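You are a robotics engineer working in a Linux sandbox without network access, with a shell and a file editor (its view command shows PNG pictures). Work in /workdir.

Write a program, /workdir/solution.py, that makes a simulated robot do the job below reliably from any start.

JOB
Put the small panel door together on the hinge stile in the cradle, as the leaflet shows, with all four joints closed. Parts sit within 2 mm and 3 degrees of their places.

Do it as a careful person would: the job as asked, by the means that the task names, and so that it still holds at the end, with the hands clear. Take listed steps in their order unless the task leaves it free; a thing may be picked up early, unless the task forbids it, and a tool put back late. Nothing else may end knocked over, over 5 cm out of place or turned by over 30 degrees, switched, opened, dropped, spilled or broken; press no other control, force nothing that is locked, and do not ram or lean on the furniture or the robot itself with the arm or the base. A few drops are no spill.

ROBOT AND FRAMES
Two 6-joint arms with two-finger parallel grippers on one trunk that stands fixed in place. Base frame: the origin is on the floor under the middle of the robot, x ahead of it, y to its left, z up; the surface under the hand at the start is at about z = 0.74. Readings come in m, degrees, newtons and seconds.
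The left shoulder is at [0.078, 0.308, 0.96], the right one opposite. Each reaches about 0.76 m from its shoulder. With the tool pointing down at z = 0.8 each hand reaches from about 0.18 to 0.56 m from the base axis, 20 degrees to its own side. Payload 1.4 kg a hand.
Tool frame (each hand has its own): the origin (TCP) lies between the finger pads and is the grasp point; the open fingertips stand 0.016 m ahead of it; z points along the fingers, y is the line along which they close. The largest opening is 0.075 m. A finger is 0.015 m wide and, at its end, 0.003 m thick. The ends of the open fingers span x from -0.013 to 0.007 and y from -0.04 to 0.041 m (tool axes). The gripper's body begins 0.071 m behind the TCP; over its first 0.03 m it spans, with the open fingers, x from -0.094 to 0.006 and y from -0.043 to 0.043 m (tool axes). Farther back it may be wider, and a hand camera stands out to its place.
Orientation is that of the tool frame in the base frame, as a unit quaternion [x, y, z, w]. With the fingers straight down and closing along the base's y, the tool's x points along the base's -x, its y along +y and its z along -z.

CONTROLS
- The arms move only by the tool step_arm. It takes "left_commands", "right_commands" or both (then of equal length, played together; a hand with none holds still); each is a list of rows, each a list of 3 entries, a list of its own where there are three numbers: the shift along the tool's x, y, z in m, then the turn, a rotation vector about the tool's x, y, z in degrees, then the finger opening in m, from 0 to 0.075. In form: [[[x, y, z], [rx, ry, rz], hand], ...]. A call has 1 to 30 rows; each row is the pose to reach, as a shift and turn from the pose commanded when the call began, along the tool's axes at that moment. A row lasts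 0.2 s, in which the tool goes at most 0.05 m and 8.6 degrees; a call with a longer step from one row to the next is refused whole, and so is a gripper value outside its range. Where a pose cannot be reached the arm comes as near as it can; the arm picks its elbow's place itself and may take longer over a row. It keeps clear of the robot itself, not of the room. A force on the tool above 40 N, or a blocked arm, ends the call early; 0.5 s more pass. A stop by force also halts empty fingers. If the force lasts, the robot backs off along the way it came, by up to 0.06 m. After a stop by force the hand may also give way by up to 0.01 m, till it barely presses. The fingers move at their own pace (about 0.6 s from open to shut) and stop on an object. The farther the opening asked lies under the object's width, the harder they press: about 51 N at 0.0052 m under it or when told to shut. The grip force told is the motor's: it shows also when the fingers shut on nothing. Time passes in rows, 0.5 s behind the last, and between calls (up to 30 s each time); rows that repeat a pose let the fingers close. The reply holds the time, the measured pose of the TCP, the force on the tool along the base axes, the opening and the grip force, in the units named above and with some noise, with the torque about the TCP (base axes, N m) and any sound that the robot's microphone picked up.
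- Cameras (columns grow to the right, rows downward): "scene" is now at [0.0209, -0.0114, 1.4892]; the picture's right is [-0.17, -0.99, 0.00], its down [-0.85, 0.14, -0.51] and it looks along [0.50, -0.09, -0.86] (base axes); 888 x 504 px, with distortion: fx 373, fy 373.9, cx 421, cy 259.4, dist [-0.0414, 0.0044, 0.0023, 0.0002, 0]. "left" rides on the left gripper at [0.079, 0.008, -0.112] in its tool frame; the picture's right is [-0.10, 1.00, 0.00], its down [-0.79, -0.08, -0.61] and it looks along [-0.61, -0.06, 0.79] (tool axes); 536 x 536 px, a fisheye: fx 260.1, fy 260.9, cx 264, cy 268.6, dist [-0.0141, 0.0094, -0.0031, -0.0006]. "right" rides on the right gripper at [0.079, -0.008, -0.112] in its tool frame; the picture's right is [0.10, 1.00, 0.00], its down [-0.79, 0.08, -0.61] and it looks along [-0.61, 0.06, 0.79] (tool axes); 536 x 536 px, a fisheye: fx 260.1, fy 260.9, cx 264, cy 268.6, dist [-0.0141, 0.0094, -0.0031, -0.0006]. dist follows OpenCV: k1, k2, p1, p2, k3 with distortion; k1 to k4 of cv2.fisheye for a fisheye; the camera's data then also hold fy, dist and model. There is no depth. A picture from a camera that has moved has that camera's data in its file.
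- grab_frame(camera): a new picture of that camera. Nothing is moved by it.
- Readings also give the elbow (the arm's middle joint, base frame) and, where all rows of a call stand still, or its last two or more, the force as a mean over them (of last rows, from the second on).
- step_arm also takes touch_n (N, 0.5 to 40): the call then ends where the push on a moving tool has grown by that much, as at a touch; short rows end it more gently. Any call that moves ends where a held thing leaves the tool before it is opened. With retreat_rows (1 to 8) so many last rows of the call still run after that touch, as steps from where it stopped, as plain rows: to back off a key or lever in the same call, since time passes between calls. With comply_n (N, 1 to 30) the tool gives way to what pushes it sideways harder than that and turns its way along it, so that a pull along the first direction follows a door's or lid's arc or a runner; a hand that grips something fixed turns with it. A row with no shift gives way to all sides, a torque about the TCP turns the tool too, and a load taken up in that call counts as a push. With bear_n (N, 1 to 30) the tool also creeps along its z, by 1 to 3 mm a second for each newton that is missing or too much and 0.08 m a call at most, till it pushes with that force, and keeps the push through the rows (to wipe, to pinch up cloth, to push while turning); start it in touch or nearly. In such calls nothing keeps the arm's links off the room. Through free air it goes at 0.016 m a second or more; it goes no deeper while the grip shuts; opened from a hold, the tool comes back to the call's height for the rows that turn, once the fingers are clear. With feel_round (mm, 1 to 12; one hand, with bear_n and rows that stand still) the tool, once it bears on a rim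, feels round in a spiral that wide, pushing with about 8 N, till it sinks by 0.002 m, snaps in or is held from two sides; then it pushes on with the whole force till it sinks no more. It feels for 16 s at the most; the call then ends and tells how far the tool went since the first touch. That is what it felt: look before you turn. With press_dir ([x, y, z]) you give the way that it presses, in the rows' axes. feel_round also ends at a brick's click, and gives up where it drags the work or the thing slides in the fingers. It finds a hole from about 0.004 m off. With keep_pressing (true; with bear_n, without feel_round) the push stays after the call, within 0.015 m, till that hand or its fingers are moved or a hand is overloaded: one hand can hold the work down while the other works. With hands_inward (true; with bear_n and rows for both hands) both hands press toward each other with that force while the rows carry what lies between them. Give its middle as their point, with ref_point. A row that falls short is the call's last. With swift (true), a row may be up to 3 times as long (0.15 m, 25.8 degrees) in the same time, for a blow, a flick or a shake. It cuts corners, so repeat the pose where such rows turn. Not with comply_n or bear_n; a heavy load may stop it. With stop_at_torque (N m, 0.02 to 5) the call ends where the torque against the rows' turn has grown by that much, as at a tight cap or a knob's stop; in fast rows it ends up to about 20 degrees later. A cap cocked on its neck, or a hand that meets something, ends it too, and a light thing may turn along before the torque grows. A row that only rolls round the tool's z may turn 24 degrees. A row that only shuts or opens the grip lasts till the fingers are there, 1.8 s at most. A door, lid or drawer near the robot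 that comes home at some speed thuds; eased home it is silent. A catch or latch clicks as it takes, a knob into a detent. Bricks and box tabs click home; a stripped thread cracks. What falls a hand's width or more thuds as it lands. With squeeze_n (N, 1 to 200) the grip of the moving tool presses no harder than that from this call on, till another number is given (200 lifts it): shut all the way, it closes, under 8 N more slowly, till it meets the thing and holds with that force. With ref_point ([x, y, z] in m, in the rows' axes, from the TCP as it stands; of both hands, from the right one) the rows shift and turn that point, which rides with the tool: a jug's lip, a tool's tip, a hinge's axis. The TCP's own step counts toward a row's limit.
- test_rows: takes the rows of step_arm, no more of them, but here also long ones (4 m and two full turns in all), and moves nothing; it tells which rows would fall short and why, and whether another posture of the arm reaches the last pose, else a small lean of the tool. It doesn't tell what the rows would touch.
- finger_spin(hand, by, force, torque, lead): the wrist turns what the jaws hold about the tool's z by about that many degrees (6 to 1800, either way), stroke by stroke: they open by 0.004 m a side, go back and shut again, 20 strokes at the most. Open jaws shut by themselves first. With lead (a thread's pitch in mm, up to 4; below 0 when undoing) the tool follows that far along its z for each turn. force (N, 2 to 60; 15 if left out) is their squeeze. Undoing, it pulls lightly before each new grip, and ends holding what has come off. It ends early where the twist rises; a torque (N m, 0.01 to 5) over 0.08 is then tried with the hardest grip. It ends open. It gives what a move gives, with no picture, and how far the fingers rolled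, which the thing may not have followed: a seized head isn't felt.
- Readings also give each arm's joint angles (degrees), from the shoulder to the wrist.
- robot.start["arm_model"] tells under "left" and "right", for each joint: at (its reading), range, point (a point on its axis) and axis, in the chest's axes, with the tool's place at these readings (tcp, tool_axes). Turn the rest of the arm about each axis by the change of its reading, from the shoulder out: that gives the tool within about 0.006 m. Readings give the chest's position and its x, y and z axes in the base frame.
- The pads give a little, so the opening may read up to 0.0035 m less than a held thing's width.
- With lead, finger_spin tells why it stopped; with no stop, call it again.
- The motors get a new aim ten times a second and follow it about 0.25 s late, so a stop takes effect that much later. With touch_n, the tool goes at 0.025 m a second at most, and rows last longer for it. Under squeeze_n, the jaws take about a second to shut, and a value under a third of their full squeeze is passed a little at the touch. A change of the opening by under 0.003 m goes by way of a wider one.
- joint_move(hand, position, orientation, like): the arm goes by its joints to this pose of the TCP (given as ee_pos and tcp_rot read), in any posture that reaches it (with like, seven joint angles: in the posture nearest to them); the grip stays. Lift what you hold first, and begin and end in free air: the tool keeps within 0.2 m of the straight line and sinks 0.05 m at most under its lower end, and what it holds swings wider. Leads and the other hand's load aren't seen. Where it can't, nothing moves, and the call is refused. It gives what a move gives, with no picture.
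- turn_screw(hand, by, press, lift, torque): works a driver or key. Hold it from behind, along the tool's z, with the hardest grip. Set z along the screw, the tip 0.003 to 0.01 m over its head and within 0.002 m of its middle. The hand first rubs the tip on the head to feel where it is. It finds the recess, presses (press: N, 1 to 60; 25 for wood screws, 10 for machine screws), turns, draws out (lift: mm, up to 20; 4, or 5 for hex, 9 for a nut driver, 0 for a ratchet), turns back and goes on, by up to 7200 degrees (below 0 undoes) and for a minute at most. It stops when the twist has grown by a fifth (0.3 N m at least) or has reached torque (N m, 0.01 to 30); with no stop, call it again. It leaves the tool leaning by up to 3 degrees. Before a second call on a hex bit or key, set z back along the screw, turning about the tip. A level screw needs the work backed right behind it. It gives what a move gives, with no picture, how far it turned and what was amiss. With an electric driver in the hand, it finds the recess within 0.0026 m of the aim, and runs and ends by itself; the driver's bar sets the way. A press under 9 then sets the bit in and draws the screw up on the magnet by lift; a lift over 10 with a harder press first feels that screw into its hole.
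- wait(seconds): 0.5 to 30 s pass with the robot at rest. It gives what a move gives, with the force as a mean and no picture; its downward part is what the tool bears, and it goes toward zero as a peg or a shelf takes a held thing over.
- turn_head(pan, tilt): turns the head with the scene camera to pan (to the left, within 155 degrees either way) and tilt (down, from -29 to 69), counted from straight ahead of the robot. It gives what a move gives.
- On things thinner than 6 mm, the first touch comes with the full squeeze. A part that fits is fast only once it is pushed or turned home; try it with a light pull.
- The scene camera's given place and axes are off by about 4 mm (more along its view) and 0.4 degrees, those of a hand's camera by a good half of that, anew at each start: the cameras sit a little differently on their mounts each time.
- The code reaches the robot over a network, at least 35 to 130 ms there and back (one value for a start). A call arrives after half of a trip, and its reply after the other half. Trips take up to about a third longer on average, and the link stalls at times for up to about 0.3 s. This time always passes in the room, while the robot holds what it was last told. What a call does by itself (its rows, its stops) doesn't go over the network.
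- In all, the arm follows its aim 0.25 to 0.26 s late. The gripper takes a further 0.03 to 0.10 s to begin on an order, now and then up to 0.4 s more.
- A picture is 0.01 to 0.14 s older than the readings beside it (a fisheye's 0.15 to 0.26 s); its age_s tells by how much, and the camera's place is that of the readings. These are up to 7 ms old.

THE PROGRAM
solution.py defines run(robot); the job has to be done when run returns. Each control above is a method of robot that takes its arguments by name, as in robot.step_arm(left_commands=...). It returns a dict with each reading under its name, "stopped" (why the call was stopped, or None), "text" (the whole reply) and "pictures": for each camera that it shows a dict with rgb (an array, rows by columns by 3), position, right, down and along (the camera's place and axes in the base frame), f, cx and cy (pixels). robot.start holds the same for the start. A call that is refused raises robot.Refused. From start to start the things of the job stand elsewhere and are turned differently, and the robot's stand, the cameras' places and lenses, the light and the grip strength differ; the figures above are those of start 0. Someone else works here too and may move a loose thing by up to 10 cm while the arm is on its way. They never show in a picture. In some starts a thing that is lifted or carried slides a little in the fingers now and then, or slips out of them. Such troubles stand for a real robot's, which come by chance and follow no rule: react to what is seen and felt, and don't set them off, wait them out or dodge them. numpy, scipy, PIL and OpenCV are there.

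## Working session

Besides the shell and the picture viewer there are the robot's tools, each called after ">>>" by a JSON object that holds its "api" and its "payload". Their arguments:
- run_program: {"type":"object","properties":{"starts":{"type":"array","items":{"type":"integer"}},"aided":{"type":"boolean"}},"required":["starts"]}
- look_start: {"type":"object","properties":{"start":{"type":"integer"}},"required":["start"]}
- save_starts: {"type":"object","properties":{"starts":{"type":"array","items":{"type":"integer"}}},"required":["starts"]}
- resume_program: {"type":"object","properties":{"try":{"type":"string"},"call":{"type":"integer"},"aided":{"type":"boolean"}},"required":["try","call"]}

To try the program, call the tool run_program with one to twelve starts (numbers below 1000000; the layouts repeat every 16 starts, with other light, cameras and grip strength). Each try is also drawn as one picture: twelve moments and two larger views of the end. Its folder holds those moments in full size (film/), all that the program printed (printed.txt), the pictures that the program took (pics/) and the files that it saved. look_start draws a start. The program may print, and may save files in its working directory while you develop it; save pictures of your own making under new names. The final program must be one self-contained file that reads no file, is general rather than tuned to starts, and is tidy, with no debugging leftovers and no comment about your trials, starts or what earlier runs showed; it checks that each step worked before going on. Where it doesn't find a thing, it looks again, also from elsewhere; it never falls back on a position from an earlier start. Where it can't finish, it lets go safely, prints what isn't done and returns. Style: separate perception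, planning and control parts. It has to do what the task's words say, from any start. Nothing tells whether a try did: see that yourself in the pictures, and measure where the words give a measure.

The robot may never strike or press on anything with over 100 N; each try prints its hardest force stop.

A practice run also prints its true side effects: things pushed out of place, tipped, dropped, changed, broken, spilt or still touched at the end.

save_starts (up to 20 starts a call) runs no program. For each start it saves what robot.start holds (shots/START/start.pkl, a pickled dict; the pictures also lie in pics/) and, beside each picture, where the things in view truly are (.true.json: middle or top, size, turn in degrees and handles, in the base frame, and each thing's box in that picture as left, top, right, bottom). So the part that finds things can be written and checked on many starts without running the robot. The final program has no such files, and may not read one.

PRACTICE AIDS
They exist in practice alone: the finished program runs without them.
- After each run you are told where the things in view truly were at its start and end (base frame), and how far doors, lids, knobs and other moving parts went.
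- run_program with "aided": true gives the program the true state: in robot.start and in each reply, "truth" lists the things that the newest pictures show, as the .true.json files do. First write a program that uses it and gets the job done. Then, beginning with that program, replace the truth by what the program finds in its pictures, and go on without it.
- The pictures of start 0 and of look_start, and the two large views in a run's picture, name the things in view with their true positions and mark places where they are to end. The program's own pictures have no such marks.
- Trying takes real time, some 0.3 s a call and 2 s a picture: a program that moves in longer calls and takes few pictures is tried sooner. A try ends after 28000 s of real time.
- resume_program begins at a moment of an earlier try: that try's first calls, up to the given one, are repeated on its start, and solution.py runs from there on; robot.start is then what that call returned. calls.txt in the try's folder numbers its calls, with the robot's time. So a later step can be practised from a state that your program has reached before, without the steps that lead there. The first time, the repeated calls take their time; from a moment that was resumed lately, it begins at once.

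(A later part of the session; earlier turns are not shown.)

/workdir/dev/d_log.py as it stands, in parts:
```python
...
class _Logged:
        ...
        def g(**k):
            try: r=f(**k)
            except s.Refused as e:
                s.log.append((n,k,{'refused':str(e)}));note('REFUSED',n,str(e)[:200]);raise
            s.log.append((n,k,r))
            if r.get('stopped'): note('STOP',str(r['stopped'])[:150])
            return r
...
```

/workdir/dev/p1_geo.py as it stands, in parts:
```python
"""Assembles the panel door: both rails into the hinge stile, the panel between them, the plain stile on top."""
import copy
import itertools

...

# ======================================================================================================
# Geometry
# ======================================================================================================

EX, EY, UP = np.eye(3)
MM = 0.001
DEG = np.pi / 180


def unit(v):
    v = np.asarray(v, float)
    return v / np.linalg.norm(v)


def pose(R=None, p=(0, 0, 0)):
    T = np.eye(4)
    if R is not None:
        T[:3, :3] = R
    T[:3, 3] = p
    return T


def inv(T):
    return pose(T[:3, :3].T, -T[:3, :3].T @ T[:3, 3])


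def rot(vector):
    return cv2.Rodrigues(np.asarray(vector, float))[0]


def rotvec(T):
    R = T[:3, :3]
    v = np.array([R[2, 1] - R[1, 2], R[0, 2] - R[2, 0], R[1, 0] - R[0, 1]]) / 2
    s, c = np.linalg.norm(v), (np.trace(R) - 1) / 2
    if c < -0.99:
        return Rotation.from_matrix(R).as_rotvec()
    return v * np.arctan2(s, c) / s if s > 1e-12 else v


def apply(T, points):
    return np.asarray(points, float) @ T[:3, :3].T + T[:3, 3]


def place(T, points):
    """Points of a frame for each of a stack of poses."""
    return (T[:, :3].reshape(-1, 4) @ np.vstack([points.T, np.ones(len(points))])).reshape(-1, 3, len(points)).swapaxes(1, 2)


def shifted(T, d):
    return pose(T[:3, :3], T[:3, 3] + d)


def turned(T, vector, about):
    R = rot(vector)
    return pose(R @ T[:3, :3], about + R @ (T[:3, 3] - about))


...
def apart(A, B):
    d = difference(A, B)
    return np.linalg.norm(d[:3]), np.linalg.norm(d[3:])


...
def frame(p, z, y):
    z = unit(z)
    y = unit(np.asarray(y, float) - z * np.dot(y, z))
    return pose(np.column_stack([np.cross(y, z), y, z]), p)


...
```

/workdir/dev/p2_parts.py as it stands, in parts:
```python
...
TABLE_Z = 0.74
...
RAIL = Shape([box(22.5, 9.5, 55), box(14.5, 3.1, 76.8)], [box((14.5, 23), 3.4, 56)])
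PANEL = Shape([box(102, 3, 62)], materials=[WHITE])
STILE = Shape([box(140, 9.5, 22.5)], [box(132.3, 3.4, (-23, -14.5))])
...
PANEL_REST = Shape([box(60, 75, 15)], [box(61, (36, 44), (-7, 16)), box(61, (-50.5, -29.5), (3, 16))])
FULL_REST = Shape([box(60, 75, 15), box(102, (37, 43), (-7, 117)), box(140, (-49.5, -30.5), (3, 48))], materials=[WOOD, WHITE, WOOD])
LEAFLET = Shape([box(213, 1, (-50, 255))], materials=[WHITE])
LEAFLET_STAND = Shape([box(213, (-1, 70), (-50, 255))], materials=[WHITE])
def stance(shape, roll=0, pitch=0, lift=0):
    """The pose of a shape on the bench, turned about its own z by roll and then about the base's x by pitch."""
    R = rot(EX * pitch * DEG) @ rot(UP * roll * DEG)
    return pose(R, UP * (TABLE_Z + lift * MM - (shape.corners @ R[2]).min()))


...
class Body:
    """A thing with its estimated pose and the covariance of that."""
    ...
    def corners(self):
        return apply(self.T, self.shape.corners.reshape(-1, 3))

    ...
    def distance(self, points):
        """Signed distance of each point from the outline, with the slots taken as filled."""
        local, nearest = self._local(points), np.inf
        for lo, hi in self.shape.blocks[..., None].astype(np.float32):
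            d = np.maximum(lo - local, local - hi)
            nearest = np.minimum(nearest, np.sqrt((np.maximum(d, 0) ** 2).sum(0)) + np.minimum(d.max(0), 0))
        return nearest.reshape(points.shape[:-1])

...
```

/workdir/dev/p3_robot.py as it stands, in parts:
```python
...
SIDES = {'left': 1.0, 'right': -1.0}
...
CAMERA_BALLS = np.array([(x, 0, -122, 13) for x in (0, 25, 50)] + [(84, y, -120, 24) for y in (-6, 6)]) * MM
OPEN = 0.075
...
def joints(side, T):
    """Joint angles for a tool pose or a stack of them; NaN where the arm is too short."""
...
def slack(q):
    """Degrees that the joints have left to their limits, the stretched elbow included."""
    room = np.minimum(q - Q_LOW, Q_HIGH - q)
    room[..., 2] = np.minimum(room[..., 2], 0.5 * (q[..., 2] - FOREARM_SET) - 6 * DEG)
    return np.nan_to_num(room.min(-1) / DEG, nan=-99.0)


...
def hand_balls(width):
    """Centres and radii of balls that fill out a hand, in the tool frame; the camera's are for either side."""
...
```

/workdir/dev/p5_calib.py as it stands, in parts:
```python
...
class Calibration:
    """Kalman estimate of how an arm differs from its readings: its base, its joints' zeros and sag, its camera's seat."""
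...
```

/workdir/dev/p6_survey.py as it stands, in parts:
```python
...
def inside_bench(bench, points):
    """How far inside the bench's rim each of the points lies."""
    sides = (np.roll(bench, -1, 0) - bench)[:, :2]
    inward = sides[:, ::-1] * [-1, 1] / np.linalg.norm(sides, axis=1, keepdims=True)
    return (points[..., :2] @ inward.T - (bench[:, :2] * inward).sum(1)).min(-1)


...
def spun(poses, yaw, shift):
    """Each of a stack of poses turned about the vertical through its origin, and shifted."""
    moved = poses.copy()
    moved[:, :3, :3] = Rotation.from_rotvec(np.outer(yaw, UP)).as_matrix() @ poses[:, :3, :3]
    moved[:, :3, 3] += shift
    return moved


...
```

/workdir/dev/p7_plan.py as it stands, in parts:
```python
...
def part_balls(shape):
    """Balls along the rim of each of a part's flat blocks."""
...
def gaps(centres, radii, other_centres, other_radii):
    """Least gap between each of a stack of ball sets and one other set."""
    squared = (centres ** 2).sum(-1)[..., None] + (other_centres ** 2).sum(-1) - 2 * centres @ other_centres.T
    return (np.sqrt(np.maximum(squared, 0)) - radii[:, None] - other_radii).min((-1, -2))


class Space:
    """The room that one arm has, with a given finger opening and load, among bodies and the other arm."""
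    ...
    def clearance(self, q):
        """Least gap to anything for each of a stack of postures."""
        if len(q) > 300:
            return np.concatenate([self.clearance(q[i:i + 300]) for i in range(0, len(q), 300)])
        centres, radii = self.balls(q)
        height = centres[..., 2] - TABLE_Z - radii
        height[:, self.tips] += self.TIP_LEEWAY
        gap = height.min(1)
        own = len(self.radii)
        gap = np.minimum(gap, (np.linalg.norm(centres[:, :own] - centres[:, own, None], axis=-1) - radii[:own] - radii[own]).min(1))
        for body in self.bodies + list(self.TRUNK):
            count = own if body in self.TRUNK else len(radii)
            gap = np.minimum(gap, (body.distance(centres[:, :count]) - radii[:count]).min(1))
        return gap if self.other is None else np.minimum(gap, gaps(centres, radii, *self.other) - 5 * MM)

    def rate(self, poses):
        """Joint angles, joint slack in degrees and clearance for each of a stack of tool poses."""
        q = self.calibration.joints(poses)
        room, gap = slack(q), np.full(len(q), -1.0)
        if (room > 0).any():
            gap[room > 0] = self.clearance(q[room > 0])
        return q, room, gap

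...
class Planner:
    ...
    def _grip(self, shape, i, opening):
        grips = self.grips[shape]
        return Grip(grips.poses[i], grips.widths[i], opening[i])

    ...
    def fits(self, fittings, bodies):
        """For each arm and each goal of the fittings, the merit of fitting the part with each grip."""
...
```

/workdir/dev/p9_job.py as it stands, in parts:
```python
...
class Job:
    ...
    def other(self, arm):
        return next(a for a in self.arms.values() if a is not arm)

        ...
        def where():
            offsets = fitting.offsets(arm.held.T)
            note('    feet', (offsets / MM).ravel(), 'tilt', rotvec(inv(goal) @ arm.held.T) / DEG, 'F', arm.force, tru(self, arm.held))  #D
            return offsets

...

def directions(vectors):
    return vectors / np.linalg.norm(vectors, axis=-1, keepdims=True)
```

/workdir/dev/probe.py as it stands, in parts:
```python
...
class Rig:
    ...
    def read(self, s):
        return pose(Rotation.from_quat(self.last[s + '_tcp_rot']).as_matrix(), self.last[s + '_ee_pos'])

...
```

```bash
cd /workdir/dev; python - <<'E'
s=open('p7_plan.py').read()
i=s.index('# ======================================================================================================\n# Planning: how to hold a part')
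open('p7_plan.py','w').write(s[:i])
open('p7z_steps.py','w').write('''# ======================================================================================================
# Planning: how to hold a part and bring it to its place
# ======================================================================================================

Grip = collections.namedtuple('Grip', 'T width opening')
Plan = collections.namedtuple('Plan', 'merit steps')
NO_PLAN = Plan(-np.inf, [])
RISE = 0.04


class Grips:
    """All ways to hold a shape by two opposite faces: the tool's pose in the shape's frame, the width and the firmness."""

    PAD = np.array([(x, 0, z) for x in (-6, 0, 5) for z in (14, 10, 6, 2, -2, -6)]) * MM

    def __init__(self, shape):
        half, e, columns = shape.blocks[0, 1], np.eye(3), []
        centres, radii = hand_balls(OPEN)
        solid = centres[:, 2] < -0.07
        for axis in np.flatnonzero(half < 0.03):
            a, b = (axis + 1) % 3, (axis + 2) % 3
            ticks = [np.linspace(-1, 1, 5 if half[k] < 0.03 else 7 if half[k] < 0.06 else 13) * (half[k] - min(8 * MM, 0.4 * half[k])) for k in (a, b)]
            spots = np.array([pose(None, u * e[a] + v * e[b]) for u, v in itertools.product(*ticks)])
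            turns = np.array([frame(0, np.cos(turn) * e[a] + np.sin(turn) * e[b], flip * e[axis])
                              for turn, flip in itertools.product(np.arange(0, 360, 10) * DEG, (1, -1))])
            stack = backed((spots[:, None] @ turns).reshape(-1, 4, 4), 8 * MM)
            covered = (np.abs(place(stack, self.PAD)) < half).all(-1).mean(1)
            room = (Body('part', shape, np.eye(4)).distance(place(stack, centres[solid])) - radii[solid]).min(1)
            keep = (covered > 0.45) & (room > 12 * MM)
            kinds = axis * len(turns) + np.tile(np.arange(len(turns)), len(spots))
            firmness = covered - 1 - 4 * np.linalg.norm(stack[:, :3, 3], axis=1)
            columns.append([v[keep] for v in (stack, np.full(len(stack), 2 * half[axis]), firmness, kinds)])
        self.poses, self.widths, self.firmness, self.kinds = map(np.concatenate, zip(*columns))

    def shortlist(self, merit):
        """The best usable grip for each direction of the hand."""
        order = np.argsort(-merit)[:np.isfinite(merit).sum()]
        return order[np.unique(self.kinds[order], return_index=True)[1]]


def backed(poses, distance):
    """Tool poses drawn back along their own z."""
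    return poses @ pose(None, -distance * UP)


def raised(poses, height):
    return pose(None, height * UP) @ poses


def ease(calibration, bodies, tools, widths, rise=RISE):
    """How easily an arm takes or leaves a part with the tool at each of the poses: merit, at best 0, and finger opening."""
    shape = tools.shape[:-2]
    tools, widths = tools.reshape(-1, 4, 4), np.broadcast_to(widths, shape).ravel()
    merit, opening = np.full(len(tools), -np.inf), np.zeros(len(tools))
    low = place(tools, np.array([CAMERA_BALLS[-1, :3], 0.015 * UP]))[..., 2] - [CAMERA_BALLS[-1, 3], 0]
    index = np.flatnonzero((low > TABLE_Z).all(1))
    index = index[slack(calibration.joints(tools[index])) > 1.5]
    tools = tools[index]
    q = calibration.joints(np.stack([tools, raised(tools, rise), backed(tools, 0.025), backed(tools, 0.05)], 1))
    room = slack(q).min(1)
    for width, spare in itertools.product(np.unique(widths), (14 * MM, 9 * MM, 5.5 * MM)):
        rows = np.flatnonzero((room > 1.5) & (widths[index] == width) & (merit[index] < -0.5))
        if len(rows):
            gap = Space(calibration, bodies, width + 2 * spare).clearance(q[rows].reshape(-1, 6)).reshape(-1, 4).min(1)
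            value = np.sqrt(np.minimum(room[rows] / 12, 1)) + 2 * np.sqrt(np.clip(np.minimum(gap, spare) / (11 * MM), 0, 1)) - 3
            better = (gap > 2 * MM) & (value > merit[index[rows]])
            merit[index[rows[better]]], opening[index[rows[better]]] = value[better], width + 2 * spare
    return merit.reshape(shape), opening.reshape(shape)


def in_sight(tools, mount, points):
    """For each of a stack of tool poses, the share of the points that its camera sees past the fingers."""
    cameras = tools @ mount
    local = directions((points - cameras[:, None, :3, 3]) @ cameras[:, :3, :3])
    return ((local[..., 2] > np.cos(54 * DEG)) & (local[..., 1] < -0.12 + 0.6 * np.maximum(np.abs(local[..., 0]) - 0.2, 0))).mean(1)


class Fitting:
    """How a part goes into the door: its goal poses, the feet that lead the way, and their heights on the way down."""

    HEIGHTS = {RAIL: [(28, 28), (17, 17), (9, 9), (0, 0)],
               PANEL: [(146, 146), (132, 132), (123, 127), (112, 120), (108, 110), (60, 60), (13, 13), (0, 0)],
               STILE: [(30, 30), (27, 32), (17, 25), (17, 17), (9, 9), (0, 0)]}

    def __init__(self, shape, cradle, end=0):
        self.shape, self.cradle, self.heights = shape, cradle, np.array(self.HEIGHTS[shape]) * MM
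        if shape is RAIL:
            self.home = cradle @ pose(rot(UP * np.pi * (end > 0)), [end * 0.1175, 0, 0.055])
            feet, flips = [(end * 0.1175, 0, -0.022)] * 2, [EX]
        elif shape is PANEL:
            self.home = cradle @ pose(None, 0.055 * UP)
            feet, flips = [(-0.1, 0, -0.007), (0.1, 0, -0.007)], [EX, EY, UP]
        else:
            self.home = cradle @ pose(None, 0.1325 * UP)
            feet, flips = [(-0.1175, 0, 0.11), (0.1175, 0, 0.11)], [UP]
        self.feet = apply(cradle, feet)
        self.goals = [self.home] + [self.home @ pose(rot(axis * np.pi)) for axis in flips]

    def nearest(self, T):
        return min(self.goals, key=lambda goal: apart(goal, T)[1])

    def offsets(self, T):
        """Where each foot of a part at T is from its place, along the cradle's axes."""
        return (apply(T @ inv(self.nearest(T)), self.feet) - self.feet) @ self.cradle[:3, :3]

    def pose(self, goal, offsets):
        """The part's pose at which its feet have these offsets."""
        moves, span = np.asarray(offsets) @ self.cradle[:3, :3].T, self.feet[1] - self.feet[0]
        turn = np.cross(span, moves[1] - moves[0]) / max(span @ span, 1e-6)
        return shifted(turned(goal, turn, self.feet.mean(0)), moves.mean(0))


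class Planner:
    """Chooses arm, grip and steps in between that bring one part from where it is to one of the fittings."""

    GRIPS = {shape: Grips(shape) for shape in (RAIL, PANEL, STILE)}
    DETOUR = 0.8

    def __init__(self, calibrations, bench, bodies, part, fittings):
        self.calibrations, self.bench, self.bodies, self.part = calibrations, bench, bodies, part
        self.grips = self.GRIPS[part.shape]
        self.fits = {side: self._fits(side, fittings) for side in calibrations}

    def _ease(self, side, T, chosen=slice(None), rise=RISE):
        """Merit and opening for the chosen grips, with the part at T or at each of a stack of poses."""
        return ease(self.calibrations[side], self.bodies, T[..., None, :, :] @ self.grips.poses[chosen], self.grips.widths[chosen], rise)

    def _fits(self, side, fittings):
        """For each grip, the merit of fitting the part with it and the step that does so."""
        merits, steps = [], []
        for fitting in fittings:
            for goal in fitting.goals:
                merit, release = self._ease(side, goal, rise=fitting.heights[0].max() + 0.01)
                seen = in_sight(goal @ self.grips.poses, self.calibrations[side].mount, np.linspace(*fitting.feet, 3) + 0.01 * UP)
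                merits.append(merit + 0.7 * (seen - 1) + self.grips.firmness)
                steps.append((fitting, goal, release))
        return np.max(merits, 0), [('fit', side, *steps[k][:2], steps[k][2][i]) for i, k in enumerate(np.argmax(merits, 0))]

    def _take(self, side, i, opening):
        return 'take', side, Grip(self.grips.poses[i], self.grips.widths[i], opening)

    def _onward(self, places):
        """For each of a stack of resting poses, the merit of taking the part from there straight to its place."""
        best = np.full(len(places), -np.inf)
        for side, (merit, _) in self.fits.items():
            chosen = self.grips.shortlist(merit)
            best = np.maximum(best, (self._ease(side, places, chosen)[0] + merit[chosen]).max(1, initial=-np.inf))
        return best

    def _resting_places(self):
        """Poses at which the part can be left: on the bench, or in its slot in the panel rest."""
        shape, places = self.part.shape, []
        if shape is not PANEL:
            random, count = np.random.default_rng(3), 2500
            stances = [stance(shape, roll, 90) for roll in (0, 180)] + [stance(shape)] * (shape is STILE)
            spots = random.uniform([0.28, -0.4, 0], [0.64, 0.55, 0], (count, 3))
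            poses = spun(np.array(stances)[random.integers(len(stances), size=count)], random.uniform(0, 2 * np.pi, count), spots)
            places += list(poses[self._room(poses) > 0.025][:250])
        for rest in self.bodies:
            if rest.shape is PANEL_REST and shape is not RAIL:
                places += [rest.T @ pose(rot(UP * turn), SLOTS[shape] + along * EX) for turn in (0, np.pi) for along in (0, -0.03, 0.03)]
        return np.array(places).reshape(-1, 4, 4)

    def _room(self, poses):
        """The gap between the part at each of the poses and the other things or the bench's rim."""
        centres, radii = part_balls(self.part.shape)
        points = place(poses, centres)
        return (np.min([inside_bench(self.bench, points), *(body.distance(points) for body in self.bodies)], 0) - radii).min(1)

    def _direct(self, takes):
        best = NO_PLAN
        for side, (merit, opening) in takes.items():
            total = merit + self.fits[side][0]
            i = total.argmax()
            if total[i] > best.merit:
                best = Plan(total[i], [self._take(side, i, opening[i]), self.fits[side][1][i]])
        return best

    def _relay(self, takes):
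        """Puts the part down where it can be taken with a better grip."""
        places, best = self._resting_places(), NO_PLAN
        onward = self._onward(places)
        places, onward = places[np.isfinite(onward)], onward[np.isfinite(onward)]
        for side, (merit, opening) in takes.items():
            chosen = self.grips.shortlist(merit + self.grips.firmness)
            if len(chosen) and len(places):
                lay, release = self._ease(side, places, chosen)
                total = (merit + self.grips.firmness)[chosen] + lay + onward[:, None] - self.DETOUR
                k, j = np.unravel_index(total.argmax(), total.shape)
                if total[k, j] > best.merit:
                    best = Plan(total[k, j], [self._take(side, chosen[j], opening[chosen[j]]), ('lay', side, places[k], release[k, j])])
        return best

    def plan(self):
        takes = {side: self._ease(side, self.part.T) for side in self.calibrations}
        best = self._direct(takes)
        if best.merit < -1.5:
            best = max(best, self._relay(takes), key=lambda plan: plan.merit)
        return best


''')
def sub(f,a,b):
    s=open(f).read();assert s.count(a)==1,(f,a,s.count(a));open(f,'w').write(s.replace(a,b))
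sub('p1_geo.py','import copy\n','import collections\n')
sub('p1_geo.py','def pose(','def directions(vectors):\n    return vectors / np.linalg.norm(vectors, axis=-1, keepdims=True)\n\n\ndef pose(')
sub('p9_job.py','''

def directions(vectors):
    return vectors / np.linalg.norm(vectors, axis=-1, keepdims=True)
''','')
sub('p2_parts.py','LEAFLET = ','SLOTS = {PANEL: np.array([0, 40, 55]) * MM, STILE: np.array([0, -40, 25.5]) * MM}\nLEAFLET = ')
E
cat > plantest.py <<'E'
from dv import *
LAY=pickle.load(open('layouts.pkl','rb'))
def layout(i):
    bench,B=LAY[i];B={n:Body(n,globals()[s],T) for n,s,T in B};C=B['cradle'].T
    if i==1: B['rail 2'].T=spun(stance(RAIL,0,64)[None],np.array([-16*DEG]),[.542,.217,0])[0]
    if i==8: B['rail 1'].T=spun(stance(RAIL,0,90,19)[None],np.array([-43*DEG]),[.567,.169,0])[0]
    if i==10: B['rail 2'].T=spun(stance(RAIL,90,90)[None],np.array([B['rail 2'].T[1,2]*0+np.arctan2(B['rail 2'].T[0,2],-B['rail 2'].T[1,2])]),[*B['rail 2'].T[:2,3],0])[0]
    return bench,B,C
cal={s:Calibration(s) for s in SIDES}
def say(p,part,C):
    o=f'{p.merit:.1f} '
    for s in p.steps:
        if s[0]=='take': g=s[2];o+=f"take {s[1][0]} w{g.width*1e3:.0f}/{g.opening*1e3:.0f} at{(g.T[:3,3]*1e3).round().astype(int)} tilt{np.degrees(np.arccos(-(part.T@g.T)[2,2])):.0f}; "
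        elif s[0]=='fit': o+=f"fit {s[1][0]} x{apply(inv(C),s[3][:3,3])[0]:.1f} z{(10*(inv(C)@s[3]@g.T)[:3,2]).round().astype(int)}"
        elif s[0]=='lay': o+=f"lay {s[2][:2,3]}"
        elif s[0]=='hand_over': g=s[3];o+=f"HAND {s[2][:3,3]} to w{g.width*1e3:.0f} at{(g.T[:3,3]*1e3).round().astype(int)}; "
        else: o+=s[0]+' '+s[1][0]+f' to {s[-1][:2,3]} by {apart(s[-1],part.T)[1]/DEG:.0f} tilt {np.degrees(np.arccos(-s[2][0][2,2])):.0f}'
    return o
if __name__=='__main__':
  for i in map(int,sys.argv[2:]) if sys.argv[2:] else range(16):
    bench,B,C=layout(i);t=time.time()
    def P(n,F): return Planner(cal,bench,[b for b in B.values() if b is not B[n]],B[n],F).plan()
    F=[Fitting(RAIL,C,e) for e in (-1,1)]
    if 'r' in sys.argv[1]:
      for n in ('rail 1','rail 2'):
        print(i,n,B[n].T[:2,3],' || '.join(say(P(n,[f]),B[n],C) for f in F),round(time.time()-t))
    B['rail 1'].T,B['rail 2'].T=F[0].home,F[1].home
    if 'p' in sys.argv[1]:
      for n,sh in (('panel',PANEL),('stile',STILE)):
        f=Fitting(sh,C);print(i,n,say(P(n,[f]),B[n],C),round(time.time()-t));B[n].T=f.home
E
python plantest.py p
```

```text
0 panel -inf  1
0 stile -0.7 take r w19/47 at[-51   0  11] tilt60; fit r x0.0 z[-9  0 -5] 2
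1 panel -1.1 take r w6/34 at[-86   0  55] tilt80; fit r x0.0 z[-10   0  -2] 1
1 stile -0.6 take r w19/47 at[-95   0  11] tilt60; fit r x0.0 z[-9  0 -5] 3
2 panel -1.1 take r w6/34 at[-38   0  58] tilt60; fit r x-0.0 z[-9  0 -5] 1
2 stile -0.4 take r w19/47 at[-51   0  18] tilt60; fit r x-0.0 z[-9  0 -5] 3
3 panel -inf  1
3 stile -0.7 take r w19/47 at[-51   0  18] tilt60; fit r x-0.0 z[-9  0 -5] 3
4 panel -1.5 take l w6/34 at[-86   0  54] tilt90; fit l x0.0 z[10  0  0] 1
4 stile -0.8 take r w19/47 at[-51   0  11] tilt60; fit r x0.0 z[-9  0 -5] 2
5 panel -0.7 take r w6/34 at[-86   0  39] tilt70; fit r x0.0 z[-9  0 -3] 1
5 stile -0.4 take r w19/47 at[-95   0  11] tilt60; fit r x0.0 z[-9  0 -5] 2
6 panel -inf  1
6 stile -1.3 take r w19/47 at[-73   0  11] tilt61; fit r x0.0 z[-9  0 -5] 3
7 panel -0.7 take l w6/34 at[-86   0  39] tilt71; fit l x0.0 z[ 9  0 -3] 1
7 stile -0.7 take r w19/47 at[-50   0  20] tilt51; fit r x0.0 z[-8  0 -6] 3
8 panel -2.8 take r w6/34 at[-3  0 17] tilt20; lay [ 0.47 -0.23] 1
8 stile -1.4 take r w19/47 at[ 0  0 15] tilt1; lay [ 0.51 -0.34] 3
9 panel -1.6 take l w6/34 at[-100    0  -31] tilt50; fit l x0.0 z[ 8  0 -6] 1
9 stile -1.1 take r w19/47 at[-51   0  11] tilt60; fit r x0.0 z[-9  0 -5] 3
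10 panel -0.7 take r w6/34 at[-70   0  58] tilt60; fit r x0.0 z[-9  0 -5] 1
10 stile -0.4 take r w19/47 at[-51   0  18] tilt60; fit r x0.0 z[-9  0 -5] 3
11 panel -0.8 take l w6/34 at[-86   0  46] tilt80; fit l x0.0 z[10  0 -2] 1
11 stile -1.2 take r w19/47 at[-51   0  11] tilt60; fit r x0.0 z[-9  0 -5] 3
12 panel -inf  0
12 stile -inf  3
13 panel -0.8 take r w6/34 at[-70   0  58] tilt60; fit r x0.0 z[-9  0 -5] 1
13 stile -0.7 take r w19/47 at[-50   0  20] tilt50; fit r x0.0 z[-8  0 -6] 3
14 panel -1.5 take r w6/34 at[-85   0  49] tilt60; fit r x0.0 z[-9  0 -5] 1
14 stile -0.7 take r w19/47 at[-51   0  18] tilt60; fit r x0.0 z[-9  0 -5] 3
15 panel -0.8 take r w6/34 at[-70   0  58] tilt60; fit r x0.0 z[-9  0 -5] 1
15 stile -0.4 take r w19/47 at[-51   0  18] tilt60; fit r x0.0 z[-9  0 -5] 3
```

```bash
cd /workdir/dev; cat > t.py <<'E'
from plantest import *
sh=PANEL
xs=np.r_[np.arange(-94,95,12)]*MM;zs=np.array([-40,-20,0,20,35,45,54])*MM
G=[];K=[]
for x,z,t,f in itertools.product(xs,zs,range(-120,121,5),(1,-1)):
    G.append(frame([x,0,z],[np.sin(t*DEG),0,-np.cos(t*DEG)],f*EY));K.append((x/MM,z/MM,t,f))
G=backed(np.array(G),8*MM);K=np.array(K)
c,r=hand_balls(OPEN);s=c[:,2]<-.07
ok=((Body('p',sh,np.eye(4)).distance(place(G,c[s]))-r[s]).min(1)>.008)&((np.abs(place(G,Grips.PAD))<sh.blocks[0,1]).all(-1).mean(1)>.45)
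G,K=G[ok],K[ok];print(len(G))
for i in range(16):
    bench,B,C=layout(i);F=[Fitting(RAIL,C,e) for e in (-1,1)];B['rail 1'].T,B['rail 2'].T=F[0].home,F[1].home
    obs=[b for b in B.values() if b.name!='panel'];f=Fitting(PANEL,C);o=f'{i} {C[:2,3]}'
    for side in SIDES:
        sp=Space(cal[side],obs,0.006);hs=np.array([150,125,100,80,60,40,20,0])*MM
        good=np.zeros((len(hs),len(G)),bool)
        for k,h in enumerate(hs):
            idx=np.arange(len(G)) if k<2 else np.flatnonzero(good[k-1])
            if len(idx):
                q,room,gap=sp.rate(raised(f.home@G[idx],h));good[k,idx]=(room>.5)&(gap>.003)
        pick=np.any([np.isfinite(ease(cal[side],obs,B['panel'].T@pose(rot(UP*a))@G,0.006)[0]) for a in (0,np.pi)],0)
        low=lambda m: int(hs[good[:,m].any(1)].min()*1e3) if good[:,m].any() else None
        o+=f' | {side[0]} n150={good[0].sum()} low {low(good[0])} n={(good[0]&good[-1]).sum()} pick-low {low(good[0]&pick)} n={(good[0]&good[-1]&pick).sum()}; 125: low {low(good[1])} pick-low {low(good[1]&pick)}'
    print(o)
E
python t.py
```

```text
3860
0 [ 0.5  -0.11] | l n150=329 low 0 n=3 pick-low None n=0; 125: low 0 pick-low None | r n150=164 low 0 n=3 pick-low 0 n=3; 125: low 0 pick-low 0
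1 [0.55 0.04] | l n150=362 low 20 n=0 pick-low 20 n=0; 125: low 0 pick-low 0 | r n150=296 low 20 n=0 pick-low 20 n=0; 125: low 20 pick-low 20
2 [ 0.51 -0.06] | l n150=455 low 0 n=6 pick-low None n=0; 125: low 0 pick-low None | r n150=414 low 0 n=11 pick-low 0 n=11; 125: low 0 pick-low 0
3 [0.55 0.  ] | l n150=340 low 20 n=0 pick-low None n=0; 125: low 20 pick-low None | r n150=311 low 20 n=0 pick-low 20 n=0; 125: low 20 pick-low 20
4 [ 0.54 -0.06] | l n150=336 low 20 n=0 pick-low 40 n=0; 125: low 0 pick-low 40 | r n150=170 low 20 n=0 pick-low 20 n=0; 125: low 20 pick-low 20
5 [0.5  0.09] | l n150=248 low 0 n=5 pick-low 0 n=2; 125: low 0 pick-low 0 | r n150=292 low 0 n=6 pick-low 0 n=6; 125: low 0 pick-low 0
6 [0.56 0.04] | l n150=264 low 20 n=0 pick-low 20 n=0; 125: low 20 pick-low 20 | r n150=258 low 20 n=0 pick-low 20 n=0; 125: low 20 pick-low 20
7 [ 0.51 -0.06] | l n150=452 low 0 n=7 pick-low 0 n=4; 125: low 0 pick-low 0 | r n150=408 low 0 n=11 pick-low 0 n=11; 125: low 0 pick-low 0
8 [ 0.63 -0.  ] | l n150=0 low None n=0 pick-low None n=0; 125: low None pick-low None | r n150=324 low 0 n=19 pick-low None n=0; 125: low 0 pick-low 20
9 [0.55 0.04] | l n150=256 low 20 n=0 pick-low 20 n=0; 125: low 20 pick-low 20 | r n150=272 low 20 n=0 pick-low 20 n=0; 125: low 20 pick-low 20
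10 [ 0.5  -0.01] | l n150=576 low 0 n=12 pick-low 0 n=1; 125: low 0 pick-low 0 | r n150=504 low 0 n=18 pick-low 0 n=18; 125: low 0 pick-low 0
11 [ 0.55 -0.06] | l n150=333 low 20 n=0 pick-low 20 n=0; 125: low 20 pick-low 20 | r n150=218 low 20 n=0 pick-low 20 n=0; 125: low 20 pick-low 20
12 [ 0.59 -0.06] | l n150=174 low 40 n=0 pick-low None n=0; 125: low 20 pick-low None | r n150=1 low 125 n=0 pick-low None n=0; 125: low 100 pick-low None
13 [0.5  0.04] | l n150=582 low 0 n=18 pick-low 20 n=0; 125: low 0 pick-low 20 | r n150=445 low 0 n=14 pick-low 0 n=14; 125: low 0 pick-low 0
14 [0.51 0.09] | l n150=312 low 0 n=6 pick-low None n=0; 125: low 0 pick-low None | r n150=305 low 0 n=3 pick-low 0 n=3; 125: low 0 pick-low 0
15 [0.49 0.09] | l n150=311 low 0 n=9 pick-low None n=0; 125: low 0 pick-low None | r n150=312 low 0 n=8 pick-low 0 n=8; 125: low 0 pick-low 0
```

```bash
cd /workdir/dev; cat > ed.py <<'E'
def sub(f,a,b):
    s=open(f).read();assert s.count(a)==1,(f,a[:60],s.count(a));open(f,'w').write(s.replace(a,b))
def cut(f,a,b,new):
    """replace from a up to (not incl.) b; b None = to the end"""
    s=open(f).read();assert s.count(a)==1,(f,a,s.count(a));i=s.index(a);j=len(s) if b is None else s.index(b,i+1);open(f,'w').write(s[:i]+new+s[j:])
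E
python - <<'E'
from ed import *
f='p7z_steps.py'
cut(f,'def ease(','def in_sight','''def ease(calibration, bodies, tools, widths, rise=RISE):
    """How easily an arm takes or leaves a part with the tool at each of the poses: merit, at best 0, and finger opening."""
    shape = tools.shape[:-2]
    tools, widths = tools.reshape(-1, 4, 4), np.broadcast_to(widths, shape).ravel()
    merit, opening = np.full(len(tools), -np.inf), np.zeros(len(tools))
    low = place(tools, np.array([CAMERA_BALLS[-1, :3], 0.015 * UP]))[..., 2] - [CAMERA_BALLS[-1, 3], 0]
    index = np.flatnonzero((low > TABLE_Z).all(1))
    index = index[slack(calibration.joints(raised(tools[index], rise))) > 1]
    tools = tools[index]
    q = calibration.joints(np.stack([tools, raised(tools, rise), backed(tools, 0.02), backed(tools, 0.04)], 1))
    room = slack(q).min(1)
    for width in np.unique(widths):
        rows = np.flatnonzero((room > 1) & (widths[index] == width))
        shut = Space(calibration, bodies, width).clearance(q[rows, 0])
        rows, shut = rows[shut > 2 * MM], shut[shut > 2 * MM]
        for spare in (14 * MM, 9 * MM, 5.5 * MM):
            gap = np.minimum(shut, Space(calibration, bodies, width + 2 * spare).clearance(q[rows].reshape(-1, 6)).reshape(-1, 4).min(1))
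            value = np.sqrt(np.minimum(room[rows] / 12, 1)) + 2 * np.sqrt(np.clip(np.minimum(gap, spare) / (11 * MM), 0, 1)) - 3
            better = (gap > 2 * MM) & (value > merit[index[rows]])
            merit[index[rows[better]]], opening[index[rows[better]]] = value[better], width + 2 * spare
            rows, shut = rows[gap < np.minimum(shut, 9 * MM)], shut[gap < np.minimum(shut, 9 * MM)]
    return merit.reshape(shape), opening.reshape(shape)


''')
sub('p7_plan.py','''        if len(q) > 300:
            return np.concatenate([self.clearance(q[i:i + 300]) for i in range(0, len(q), 300)])
        centres''','''        return np.concatenate([np.zeros(0)] + [self._clearance(q[i:i + 300]) for i in range(0, len(q), 300)])

    def _clearance(self, q):
        centres''')
sub('p7_plan.py','''        if (room > 0).any():
            gap[room > 0] = self.clearance(q[room > 0])''','''        gap[room > 0] = self.clearance(q[room > 0])''')
sub(f,'np.arange(0, 360, 10) * DEG','np.arange(0, 360, 7.5) * DEG')
sub(f,"(room > 12 * MM)","(room > 9 * MM)")
cut(f,'    def _fits(','    def _take','''    def _fits(self, side, fittings):
        """For each grip, the merit of fitting the part with it and the step that does so."""
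        calibration, merits, steps = self.calibrations[side], [], []
        for fitting in fittings:
            for goal, short in itertools.product(fitting.goals, fitting.SHORT[fitting.shape]):
                merit, opening = self._ease(side, raised(goal, short), rise=fitting.heights[0].max() + 4 * MM - short)
                seen = in_sight(goal @ self.grips.poses, calibration.mount, np.linspace(*fitting.feet, 3) + 0.01 * UP)
                merits.append(merit + 0.7 * (seen - 1) + self.grips.firmness - 25 * short)
                steps.append((fitting, goal, short, opening))
        return np.max(merits, 0), [('fit', side, *steps[k][:3], steps[k][3][i]) for i, k in enumerate(np.argmax(merits, 0))]

''')
sub(f,'''(9, 9), (0, 0)]}
''','''(9, 9), (0, 0)]}
    SHORT = {RAIL: [0], PANEL: [0, 0.012, 0.025, 0.04], STILE: [0]}
''')
cut(f,'    def plan(self)',None,'''    def _hand_over(self, takes, giver, taker):
        """Passes the part through the air to the other hand, which fits it."""
        grips, (merit, opening), random, count = self.grips, takes[giver], np.random.default_rng(4), 1200
        first, second = grips.shortlist(merit + grips.firmness, 2), grips.shortlist(self.fits[taker][0], 2)
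        if not len(first) or not len(second):
            return NO_PLAN
        centres, radii = hand_balls(0.05)
        room = np.array([gaps(place(grips.poses[second], centres), radii, apply(grips.poses[i], centres), radii) for i in first])
        pairs = np.where(room > 12 * MM, 30 * np.minimum(room - 0.04, 0), -np.inf) + (merit + grips.firmness)[first, None] + self.fits[taker][0][second]
        rows, columns = np.unravel_index(np.argsort(-pairs, axis=None)[:min(np.isfinite(pairs).sum(), 300)], pairs.shape)
        if not len(rows):
            return NO_PLAN
        picks = random.integers(len(rows), size=20 * count)
        first, second, merits = first[rows[picks]], second[columns[picks]], pairs[rows[picks], columns[picks]] - self.DETOUR
        places = np.tile(np.eye(4), (len(picks), 1, 1))
        places[:, :3, :3] = Rotation.random(len(picks), random_state=4).as_matrix()
        places[:, :3, 3] = random.uniform([0.3, -0.12, 0.92], [0.48, 0.12, 1.12], (len(picks), 3))
        both = [(self.calibrations[side], places @ grips.poses[chosen], grips.widths[chosen]) for side, chosen in ((giver, first), (taker, second))]
        usable = np.flatnonzero(np.min([slack(c.joints(tools)) for c, tools, _ in both], 0) > 8)[:count]
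        usable = usable[self._room(places[usable], inside=False) > 0.04]
        merits = merits[usable] + sum(ease(c, self.bodies, tools[usable], widths[usable], 0.01)[0] for c, tools, widths in both)
        for k, total in sorted(zip(usable, merits), key=lambda item: -item[1])[:60]:
            (centres, radii), (other, other_radii) = (Space(c, [], 0.05).balls(c.joints(tools[k:k + 1])) for c, tools, _ in both)
            if gaps(centres, radii, other[0], other_radii)[0] > 12 * MM:
                i, j = first[k], second[k]
                return Plan(total, [self._take(giver, i, opening[i]), ('hand_over', giver, places[k], self._grip(j, grips.widths[j] + 0.028)),
                                    self.fits[taker][1][j]])
        return NO_PLAN

    def _swing(self, side):
        """Hooks a fingertip on one end of a part that no hand can take, and turns it about its other end."""
        T, shape, calibration, best = self.part.T, self.part.shape, self.calibrations[side], NO_PLAN
        long = shape.blocks[0, 1].argmax()
        reach, axis = shape.blocks[0, 1, long], unit(T[:3, long] * [1, 1, 0])
        outward = unit((T[:3, 3] - [0.06, 0.3 * SIDES[side], 0]) * [1, 1, 0])
        hands = np.array([pose(rot(UP * yaw * DEG)) @ frame((0, 0, 0), outward * np.sin(tilt * DEG) - UP * np.cos(tilt * DEG), np.cross(UP, outward))
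                          @ pose(rot(UP * roll * DEG)) for yaw in (-30, 0, 30) for tilt in (0, 20, 30, 40, 48) for roll in (0, -60, 60, -90, 90, -110, 110)])
        centres, radii = hand_balls(0)
        balls = place(hands, centres) - place(hands, 0.016 * UP[None])
        low = balls[..., 2] - radii < self.part.corners[:, 2].max() - TABLE_Z - self.HOOK_HEIGHT
        space = Space(calibration, self.bodies, 0)
        for end, face in itertools.product((1, -1), repeat=2):
            normal, pivot = face * np.cross(UP, axis), T[:3, 3] - 0.9 * end * reach * axis
            contact = T[:3, 3] + 0.75 * end * reach * axis + normal * ((self.part.corners - T[:3, 3]) @ normal).max()
            contact[2] = TABLE_Z + self.HOOK_HEIGHT
            lead = np.outer(np.where(low, radii - balls @ normal, 0).max(1), normal) - 0.016 * hands[:, :3, 2]
            turns = [-end * face * angle * DEG * UP for angle in range(0, 71, 10)]
            tips = np.array([contact + 0.012 * normal + 0.04 * UP, contact + 0.012 * normal] + [pivot + rot(turn) @ (contact - pivot) for turn in turns])
            ways = np.tile(hands[:, None], (1, len(tips), 1, 1))
            ways[..., :3, 3] = tips + lead[:, None]
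            _, room, gap = (v.reshape(len(hands), -1) for v in space.rate(ways.reshape(-1, 4, 4)))
            comfort = np.minimum.accumulate(np.where((room > 1) & (gap > 5 * MM), np.minimum(room / 10, 1) + np.minimum(gap / 0.012, 1), -np.inf), 1)
            comfort = comfort[:, 2:] - 20 * np.linalg.norm(lead + 0.016 * hands[:, :3, 2], axis=1)[:, None]
            places = np.array([turned(T, turn, pivot) for turn in turns])
            room = self._room(places)
            free = np.minimum.accumulate(room - min(room[0] - MM, 6 * MM)) > 0
            for k in np.flatnonzero(free & np.isfinite(comfort.max(0)))[2:]:
                taking = max(self._ease(s, places[k], self.grips.widths == self.grips.widths.max())[0].max() for s in self.calibrations)
                total = max(taking, -3 - 10 * places[k, 0, 3]) + 0.5 * comfort[:, k].max() - 0.06 * k - 4
                if total > best.merit:
                    best = Plan(total, [('swing', side, ways[comfort[:, k].argmax(), :k + 3], places[k])])
        return best

    def plan(self):
        takes = {side: self._ease(side, self.part.T) for side in self.calibrations}
        plans = [self._direct(takes)]
        if plans[0].merit < -2:
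            plans.append(self._relay(takes))
        if max(plan.merit for plan in plans) < -3:
            plans += [self._hand_over(takes, *sides) for sides in itertools.permutations(self.calibrations)]
        if max(merit.max() for merit, _ in takes.values()) < -0.8 and self.part.shape is not PANEL:
            plans += [self._swing(side) for side in self.calibrations]
        return max(plans, key=lambda plan: plan.merit)


''')
sub(f,'''    def _take(self, side, i, opening):
        return 'take', side, Grip(self.grips.poses[i], self.grips.widths[i], opening)
''','''    def _grip(self, i, opening):
        return Grip(self.grips.poses[i], self.grips.widths[i], opening)

    def _take(self, side, i, opening):
        return 'take', side, self._grip(i, opening)
''')
sub(f,'''    DETOUR = 0.8
''','''    DETOUR, HOOK_HEIGHT = 0.8, 7 * MM
''')
sub(f,'''    def _room(self, poses):''','''    def _room(self, poses, inside=True):''')
sub(f,'''        return (np.min([inside_bench(self.bench, points), *(body.distance(points) for body in self.bodies)], 0) - radii).min(1)
''','''        rim = inside_bench(self.bench, points) if inside else points[..., 2] - TABLE_Z
        return (np.min([rim, *(body.distance(points) for body in self.bodies)], 0) - radii).min(1)
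''')
cut(f,'    def shortlist(','def backed','''    def shortlist(self, merit, reaches=1):
        """The best usable grip for each direction of the hand and each of so many reaches along the part."""
        order = np.argsort(-merit)[:np.isfinite(merit).sum()]
        kinds = 3 * self.kinds + (reaches > 1) * np.sign(np.round(self.poses[:, :3, 3].sum(1) / 0.12))
        return order[np.unique(kinds[order], return_index=True)[1]]


''')
sub(f,'frame(0, np.cos','frame((0, 0, 0), np.cos')
sub('plantest.py','''.round().astype(int)}"
        elif s[0]=='lay\'''','''.round().astype(int)} short {s[4]*1e3:.0f}"
        elif s[0]=='lay\'''')
E
python plantest.py p
```

```text
0 panel -1.9 take r w6/34 at[-23   0  49] tilt60; fit r x0.0 z[-9  0 -5] short 40 1
0 stile -0.3 take r w19/47 at[-29   0  18] tilt60; fit r x0.0 z[-9  0 -5] short 0 2
1 panel -1.3 take r w6/34 at[-55   0  56] tilt75; fit r x0.0 z[-10   0  -3] short 25 1
1 stile -0.5 take r w19/47 at[-95   0  11] tilt60; fit r x0.0 z[-9  0 -5] short 0 2
2 panel -0.9 take r w6/34 at[-39   0  57] tilt68; fit r x-0.0 z[-9  0 -4] short 12 2
2 stile -0.3 take r w19/47 at[-29   0  18] tilt60; fit r x-0.0 z[-9  0 -5] short 0 2
3 panel -2.0 take r w6/34 at[-55   0  56] tilt75; fit r x-0.0 z[-10   0  -3] short 25 1
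3 stile -0.6 take r w19/47 at[-29   0  18] tilt60; fit r x-0.0 z[-9  0 -5] short 0 2
4 panel -1.9 take r w6/34 at[-55   0  38] tilt75; fit r x0.0 z[-10   0  -3] short 40 1
4 stile -0.4 take r w19/47 at[-29   0  18] tilt60; fit r x0.0 z[-9  0 -5] short 0 2
5 panel -0.9 take r w6/34 at[-39   0  57] tilt67; fit r x0.0 z[-9  0 -4] short 12 1
5 stile -0.3 take r w19/47 at[-29   0  18] tilt60; fit r x0.0 z[-9  0 -5] short 0 2
6 panel -1.8 take l w6/34 at[-55   0  46] tilt83; fit l x0.0 z[10  0 -1] short 40 1
6 stile -1.0 take r w19/47 at[-73   0  11] tilt61; fit r x0.0 z[-9  0 -5] short 0 2
7 panel -0.9 take r w6/34 at[-39   0  57] tilt68; fit r x0.0 z[-9  0 -4] short 12 2
7 stile -0.4 take r w19/47 at[-28   0  19] tilt53; fit r x0.0 z[-8  0 -6] short 0 2
8 panel -2.8 take r w6/34 at[ 4  0 16] tilt30; lay [ 0.47 -0.23] 1
8 stile -1.3 take r w19/47 at[ 0  0 15] tilt1; lay [ 0.51 -0.34] 2
9 panel -1.6 take l w6/34 at[-55   0  46] tilt83; fit l x0.0 z[10  0 -1] short 40 1
9 stile -0.9 take r w19/47 at[-51   0  11] tilt60; fit r x0.0 z[-9  0 -5] short 0 2
10 panel -0.8 take r w6/34 at[-38   0  58] tilt60; fit r x0.0 z[-9  0 -5] short 0 2
10 stile -0.3 take r w19/47 at[-29   0  18] tilt60; fit r x0.0 z[-9  0 -5] short 0 2
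11 panel -1.3 take l w6/34 at[-55   0  46] tilt82; fit l x0.0 z[10  0 -1] short 40 1
11 stile -0.6 take r w19/47 at[-29   0  18] tilt60; fit r x0.0 z[-9  0 -5] short 0 2
12 panel -2.4 take r w6/34 at[-4  0 16] tilt30; HAND [0.37 0.04 1.06] to w6 at[ 55   0 -46]; fit l x0.0 z[10  0 -1] short 40 1
12 stile -1.6 take r w19/47 at[-68   0  15] tilt15; HAND [0.42 0.01 1.06] to w19 at[96  0 16]; fit l x0.0 z[10  0 -1] short 0 2
13 panel -0.8 take r w6/34 at[-38   0  58] tilt60; fit r x0.0 z[-9  0 -5] short 0 2
13 stile -0.3 take r w19/47 at[-29   0  18] tilt60; fit r x0.0 z[-9  0 -5] short 0 2
14 panel -1.2 take r w6/34 at[-39   0  57] tilt68; fit r x0.0 z[-9  0 -4] short 12 1
14 stile -0.3 take r w19/47 at[-29   0  18] tilt60; fit r x0.0 z[-9  0 -5] short 0 2
15 panel -0.9 take r w6/34 at[-54   0  49] tilt60; fit r x0.0 z[-9  0 -5] short 12 1
15 stile -0.3 take r w19/47 at[-29   0  18] tilt60; fit r x0.0 z[-9  0 -5] short 0 2
```

```bash
cd /workdir/dev; python plantest.py r | cut -c1-260
```

```text
0 rail 1 [0.37 0.4 ] -0.5 take l w45/73 at[ 0 13 -3] tilt23; fit l x-0.1 z[ 0  9 -4] short 0 || -0.5 take l w45/73 at[ 0 11 16] tilt0; fit l x0.1 z[ 0 10  0] short 0 1
0 rail 2 [0.66 0.08] -3.4 swing l to [0.63 0.11] by 50 tilt 40 || -3.4 swing l to [0.63 0.11] by 50 tilt 40 4
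1 rail 1 [0.43 0.  ] -0.6 take l w45/73 at[ 0 13 -2] tilt15; fit l x-0.1 z[ 0 10 -3] short 0 || -0.5 take l w45/73 at[ 0 11 16] tilt0; fit l x0.1 z[ 0 10  0] short 0 1
1 rail 2 [0.54 0.22] -1.7 take l w19/30 at[-14   0  51] tilt77; fit l x-0.1 z[ 9  0 -5] short 0 || -0.6 take l w45/63 at[  0   7 -28] tilt3; fit l x0.1 z[ 0  9 -4] short 0 2
2 rail 1 [0.39 0.14] -2.5 take l w45/73 at[ 0 11 -6] tilt45; lay [0.36 0.43] || -0.5 take l w45/73 at[ 0 11  1] tilt8; fit l x0.1 z[ 0 10 -1] short 0 1
2 rail 2 [ 0.39 -0.03] -0.5 take r w45/73 at[  0 -11  16] tilt0; fit r x-0.1 z[ 0 10  0] short 0 || -0.5 take r w45/73 at[  0 -13  -3] tilt22; fit r x0.1 z[ 0  9 -4] short 0 2
3 rail 1 [0.45 0.28] -1.2 take l w45/73 at[  0  13 -50] tilt23; fit l x-0.1 z[ 0  9 -4] short 0 || -0.8 take l w45/63 at[  0  13 -14] tilt15; fit l x0.1 z[ 0 10 -3] short 0 1
3 rail 2 [0.62 0.15] -1.4 take l w19/47 at[-2  0 22] tilt37; HAND [ 0.41 -0.08  0.95] to w45 at[  0   2 -30]; fit r x-0.1 z[ 0 10  1] short 0 || -0.2 take l w19/47 at[15  0 19] tilt67; fit l x0.1 z[ 9  0 -4] short 0 3
4 rail 1 [ 0.67 -0.06] -13.1 swing r to [ 0.64 -0.06] by 30 tilt 48 || -13.1 swing r to [ 0.64 -0.06] by 30 tilt 48 2
4 rail 2 [0.55 0.14] -2.6 take l w45/56 at[ 0 -9 -5] tilt37; HAND [ 0.37 -0.07  0.95] to w19 at[ 1  0 48]; fit r x-0.1 z[-10   0  -1] short 0 || -3.1 take l w45/56 at[ 0 -9 -5] tilt37; HAND [ 0.37 -0.01  1.08] to w45 at[ 0  6 54]; fit r x0.1 z[ 0  4 -9] short 
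5 rail 1 [0.34 0.19] -0.5 take l w45/73 at[  0 -13   3] tilt22; fit l x-0.1 z[ 0  9 -4] short 0 || -0.5 take l w45/73 at[  0 -13  -3] tilt23; fit l x0.1 z[ 0  9 -4] short 0 1
5 rail 2 [0.48 0.3 ] -2.1 take l w45/56 at[ 0  8 45] tilt15; HAND [ 0.32 -0.01  0.96] to w19 at[  0   0 -33]; fit r x-0.1 z[-10   0  -3] short 0 || -1.3 take l w45/56 at[ 0  8 31] tilt0; fit l x0.1 z[ 0 10  0] short 0 3
6 rail 1 [0.54 0.24] -2.9 take l w45/63 at[  0 -13  44] tilt22; lay [0.42 0.14] || -2.9 take l w45/63 at[  0 -13  44] tilt22; lay [0.42 0.14] 1
6 rail 2 [0.51 0.26] -0.6 take l w45/73 at[ 0 13 28] tilt41; fit l x-0.1 z[ 0  9 -4] short 0 || -0.4 take l w45/73 at[ 0  7 34] tilt5; fit l x0.1 z[ 0  9 -4] short 0 2
7 rail 1 [0.39 0.12] -2.5 take l w45/73 at[ 0 11 -6] tilt45; lay [0.36 0.43] || -0.5 take l w45/73 at[ 0 11 16] tilt0; fit l x0.1 z[ 0 10  0] short 0 1
7 rail 2 [0.67 0.23] -3.4 swing l to [0.63 0.22] by 40 tilt 40 || -3.4 swing l to [0.63 0.22] by 40 tilt 40 4
8 rail 1 [0.57 0.17] -1.6 take l w45/73 at[ 0  8 53] tilt52; HAND [0.35 0.04 1.08] to w19 at[ 15   0 -48]; fit r x-0.1 z[-10   0  -1] short 0 || -0.7 take l w45/73 at[ 0 13 50] tilt22; fit l x0.1 z[ 0  9 -4] short 0 2
8 rail 2 [0.58 0.15] -2.2 take l w45/73 at[  0 -13  28] tilt22; HAND [0.46 0.01 0.97] to w19 at[ 15   0 -48]; fit r x-0.1 z[-10   0  -1] short 0 || -2.5 take l w45/63 at[ 0 -9 42] tilt37; HAND [ 0.39 -0.07  1.06] to w45 at[ 0  3 -8]; fit r x0.1 z[ 0  4 -9] sho
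9 rail 1 [0.45 0.15] -0.7 take l w45/73 at[  0  13 -34] tilt23; fit l x-0.1 z[ 0  9 -4] short 0 || -0.5 take l w45/73 at[ 0 11 16] tilt0; fit l x0.1 z[ 0 10  0] short 0 1
9 rail 2 [0.74 0.36] -13.7 swing l to [0.75 0.37] by 20 tilt 48 || -13.7 swing l to [0.75 0.37] by 20 tilt 48 3
10 rail 1 [ 0.38 -0.05] -0.5 take r w45/73 at[  0 -11  16] tilt0; fit r x-0.1 z[ 0 10  0] short 0 || -0.5 take r w45/73 at[  0 -13  -3] tilt22; fit r x0.1 z[ 0  9 -4] short 0 1
10 rail 2 [0.6  0.14] -12.3 swing l to [0.58 0.14] by 30 tilt 20 || -12.3 swing l to [0.58 0.14] by 30 tilt 20 4
11 rail 1 [0.49 0.4 ] -0.5 take l w45/73 at[  0 -13   3] tilt22; fit l x-0.1 z[ 0  9 -4] short 0 || -0.5 take l w45/73 at[  0 -11 -16] tilt0; fit l x0.1 z[ 0 10  0] short 0 1
11 rail 2 [0.53 0.16] -2.6 take l w45/73 at[  0 -13  14] tilt15; lay [ 0.42 -0.03] || -2.7 take l w45/73 at[  0 -13  14] tilt15; lay [0.41 0.43] 2
12 rail 1 [0.45 0.02] -0.5 take l w45/73 at[  0 -11   1] tilt7; fit l x-0.1 z[ 0 10 -1] short 0 || -0.9 take l w45/73 at[  0 -11 -16] tilt0; fit l x0.1 z[ 0 10  0] short 0 1
12 rail 2 [ 0.66 -0.09] -1.5 take r w45/73 at[0 0 7] tilt43; HAND [ 0.36 -0.04  1.  ] to w19 at[-15   0 -48]; fit l x-0.1 z[10  0 -1] short 0 || -2.4 take r w45/63 at[ 0 -3 39] tilt66; HAND [0.31 0.07 1.11] to w45 at[  0  -5 -31]; fit l x0.1 z[ 0 10  0] short 
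13 rail 1 [0.4  0.15] -0.8 take l w45/73 at[  0  13 -50] tilt23; fit l x-0.1 z[ 0  9 -4] short 0 || -0.6 take l w45/63 at[ 0 11  1] tilt7; fit l x0.1 z[ 0 10 -1] short 0 1
13 rail 2 [0.38 0.39] -0.5 take l w45/73 at[  0 -13   3] tilt23; fit l x-0.1 z[ 0  9 -4] short 0 || -2.5 take l w45/73 at[  0 -11  -6] tilt45; lay [0.39 0.48] 3
14 rail 1 [0.39 0.2 ] -2.1 take l w45/73 at[ 0 13 29] tilt15; fit l x-0.1 z[ 0 10 -3] short 0 || -0.5 take l w45/73 at[ 0 13  3] tilt22; fit l x0.1 z[ 0  9 -4] short 0 1
14 rail 2 [0.4  0.29] -0.3 take l w19/47 at[-19   0  -9] tilt53; fit l x-0.1 z[ 6  0 -8] short 0 || -1.5 take l w19/47 at[-15   0  47] tilt0; HAND [0.34 0.02 1.01] to w45 at[ 0 -3 -5]; fit r x0.1 z[ 0  8 -6] short 0 3
15 rail 1 [0.38 0.2 ] -2.5 take l w45/73 at[ 0 11 -6] tilt45; lay [0.37 0.19] || -0.6 take l w45/63 at[ 0 11  1] tilt8; fit l x0.1 z[ 0 10 -1] short 0 1
15 rail 2 [0.63 0.49] -3.2 swing l to [0.61 0.49] by 20 tilt 30 || -3.2 swing l to [0.61 0.49] by 20 tilt 30 4
```

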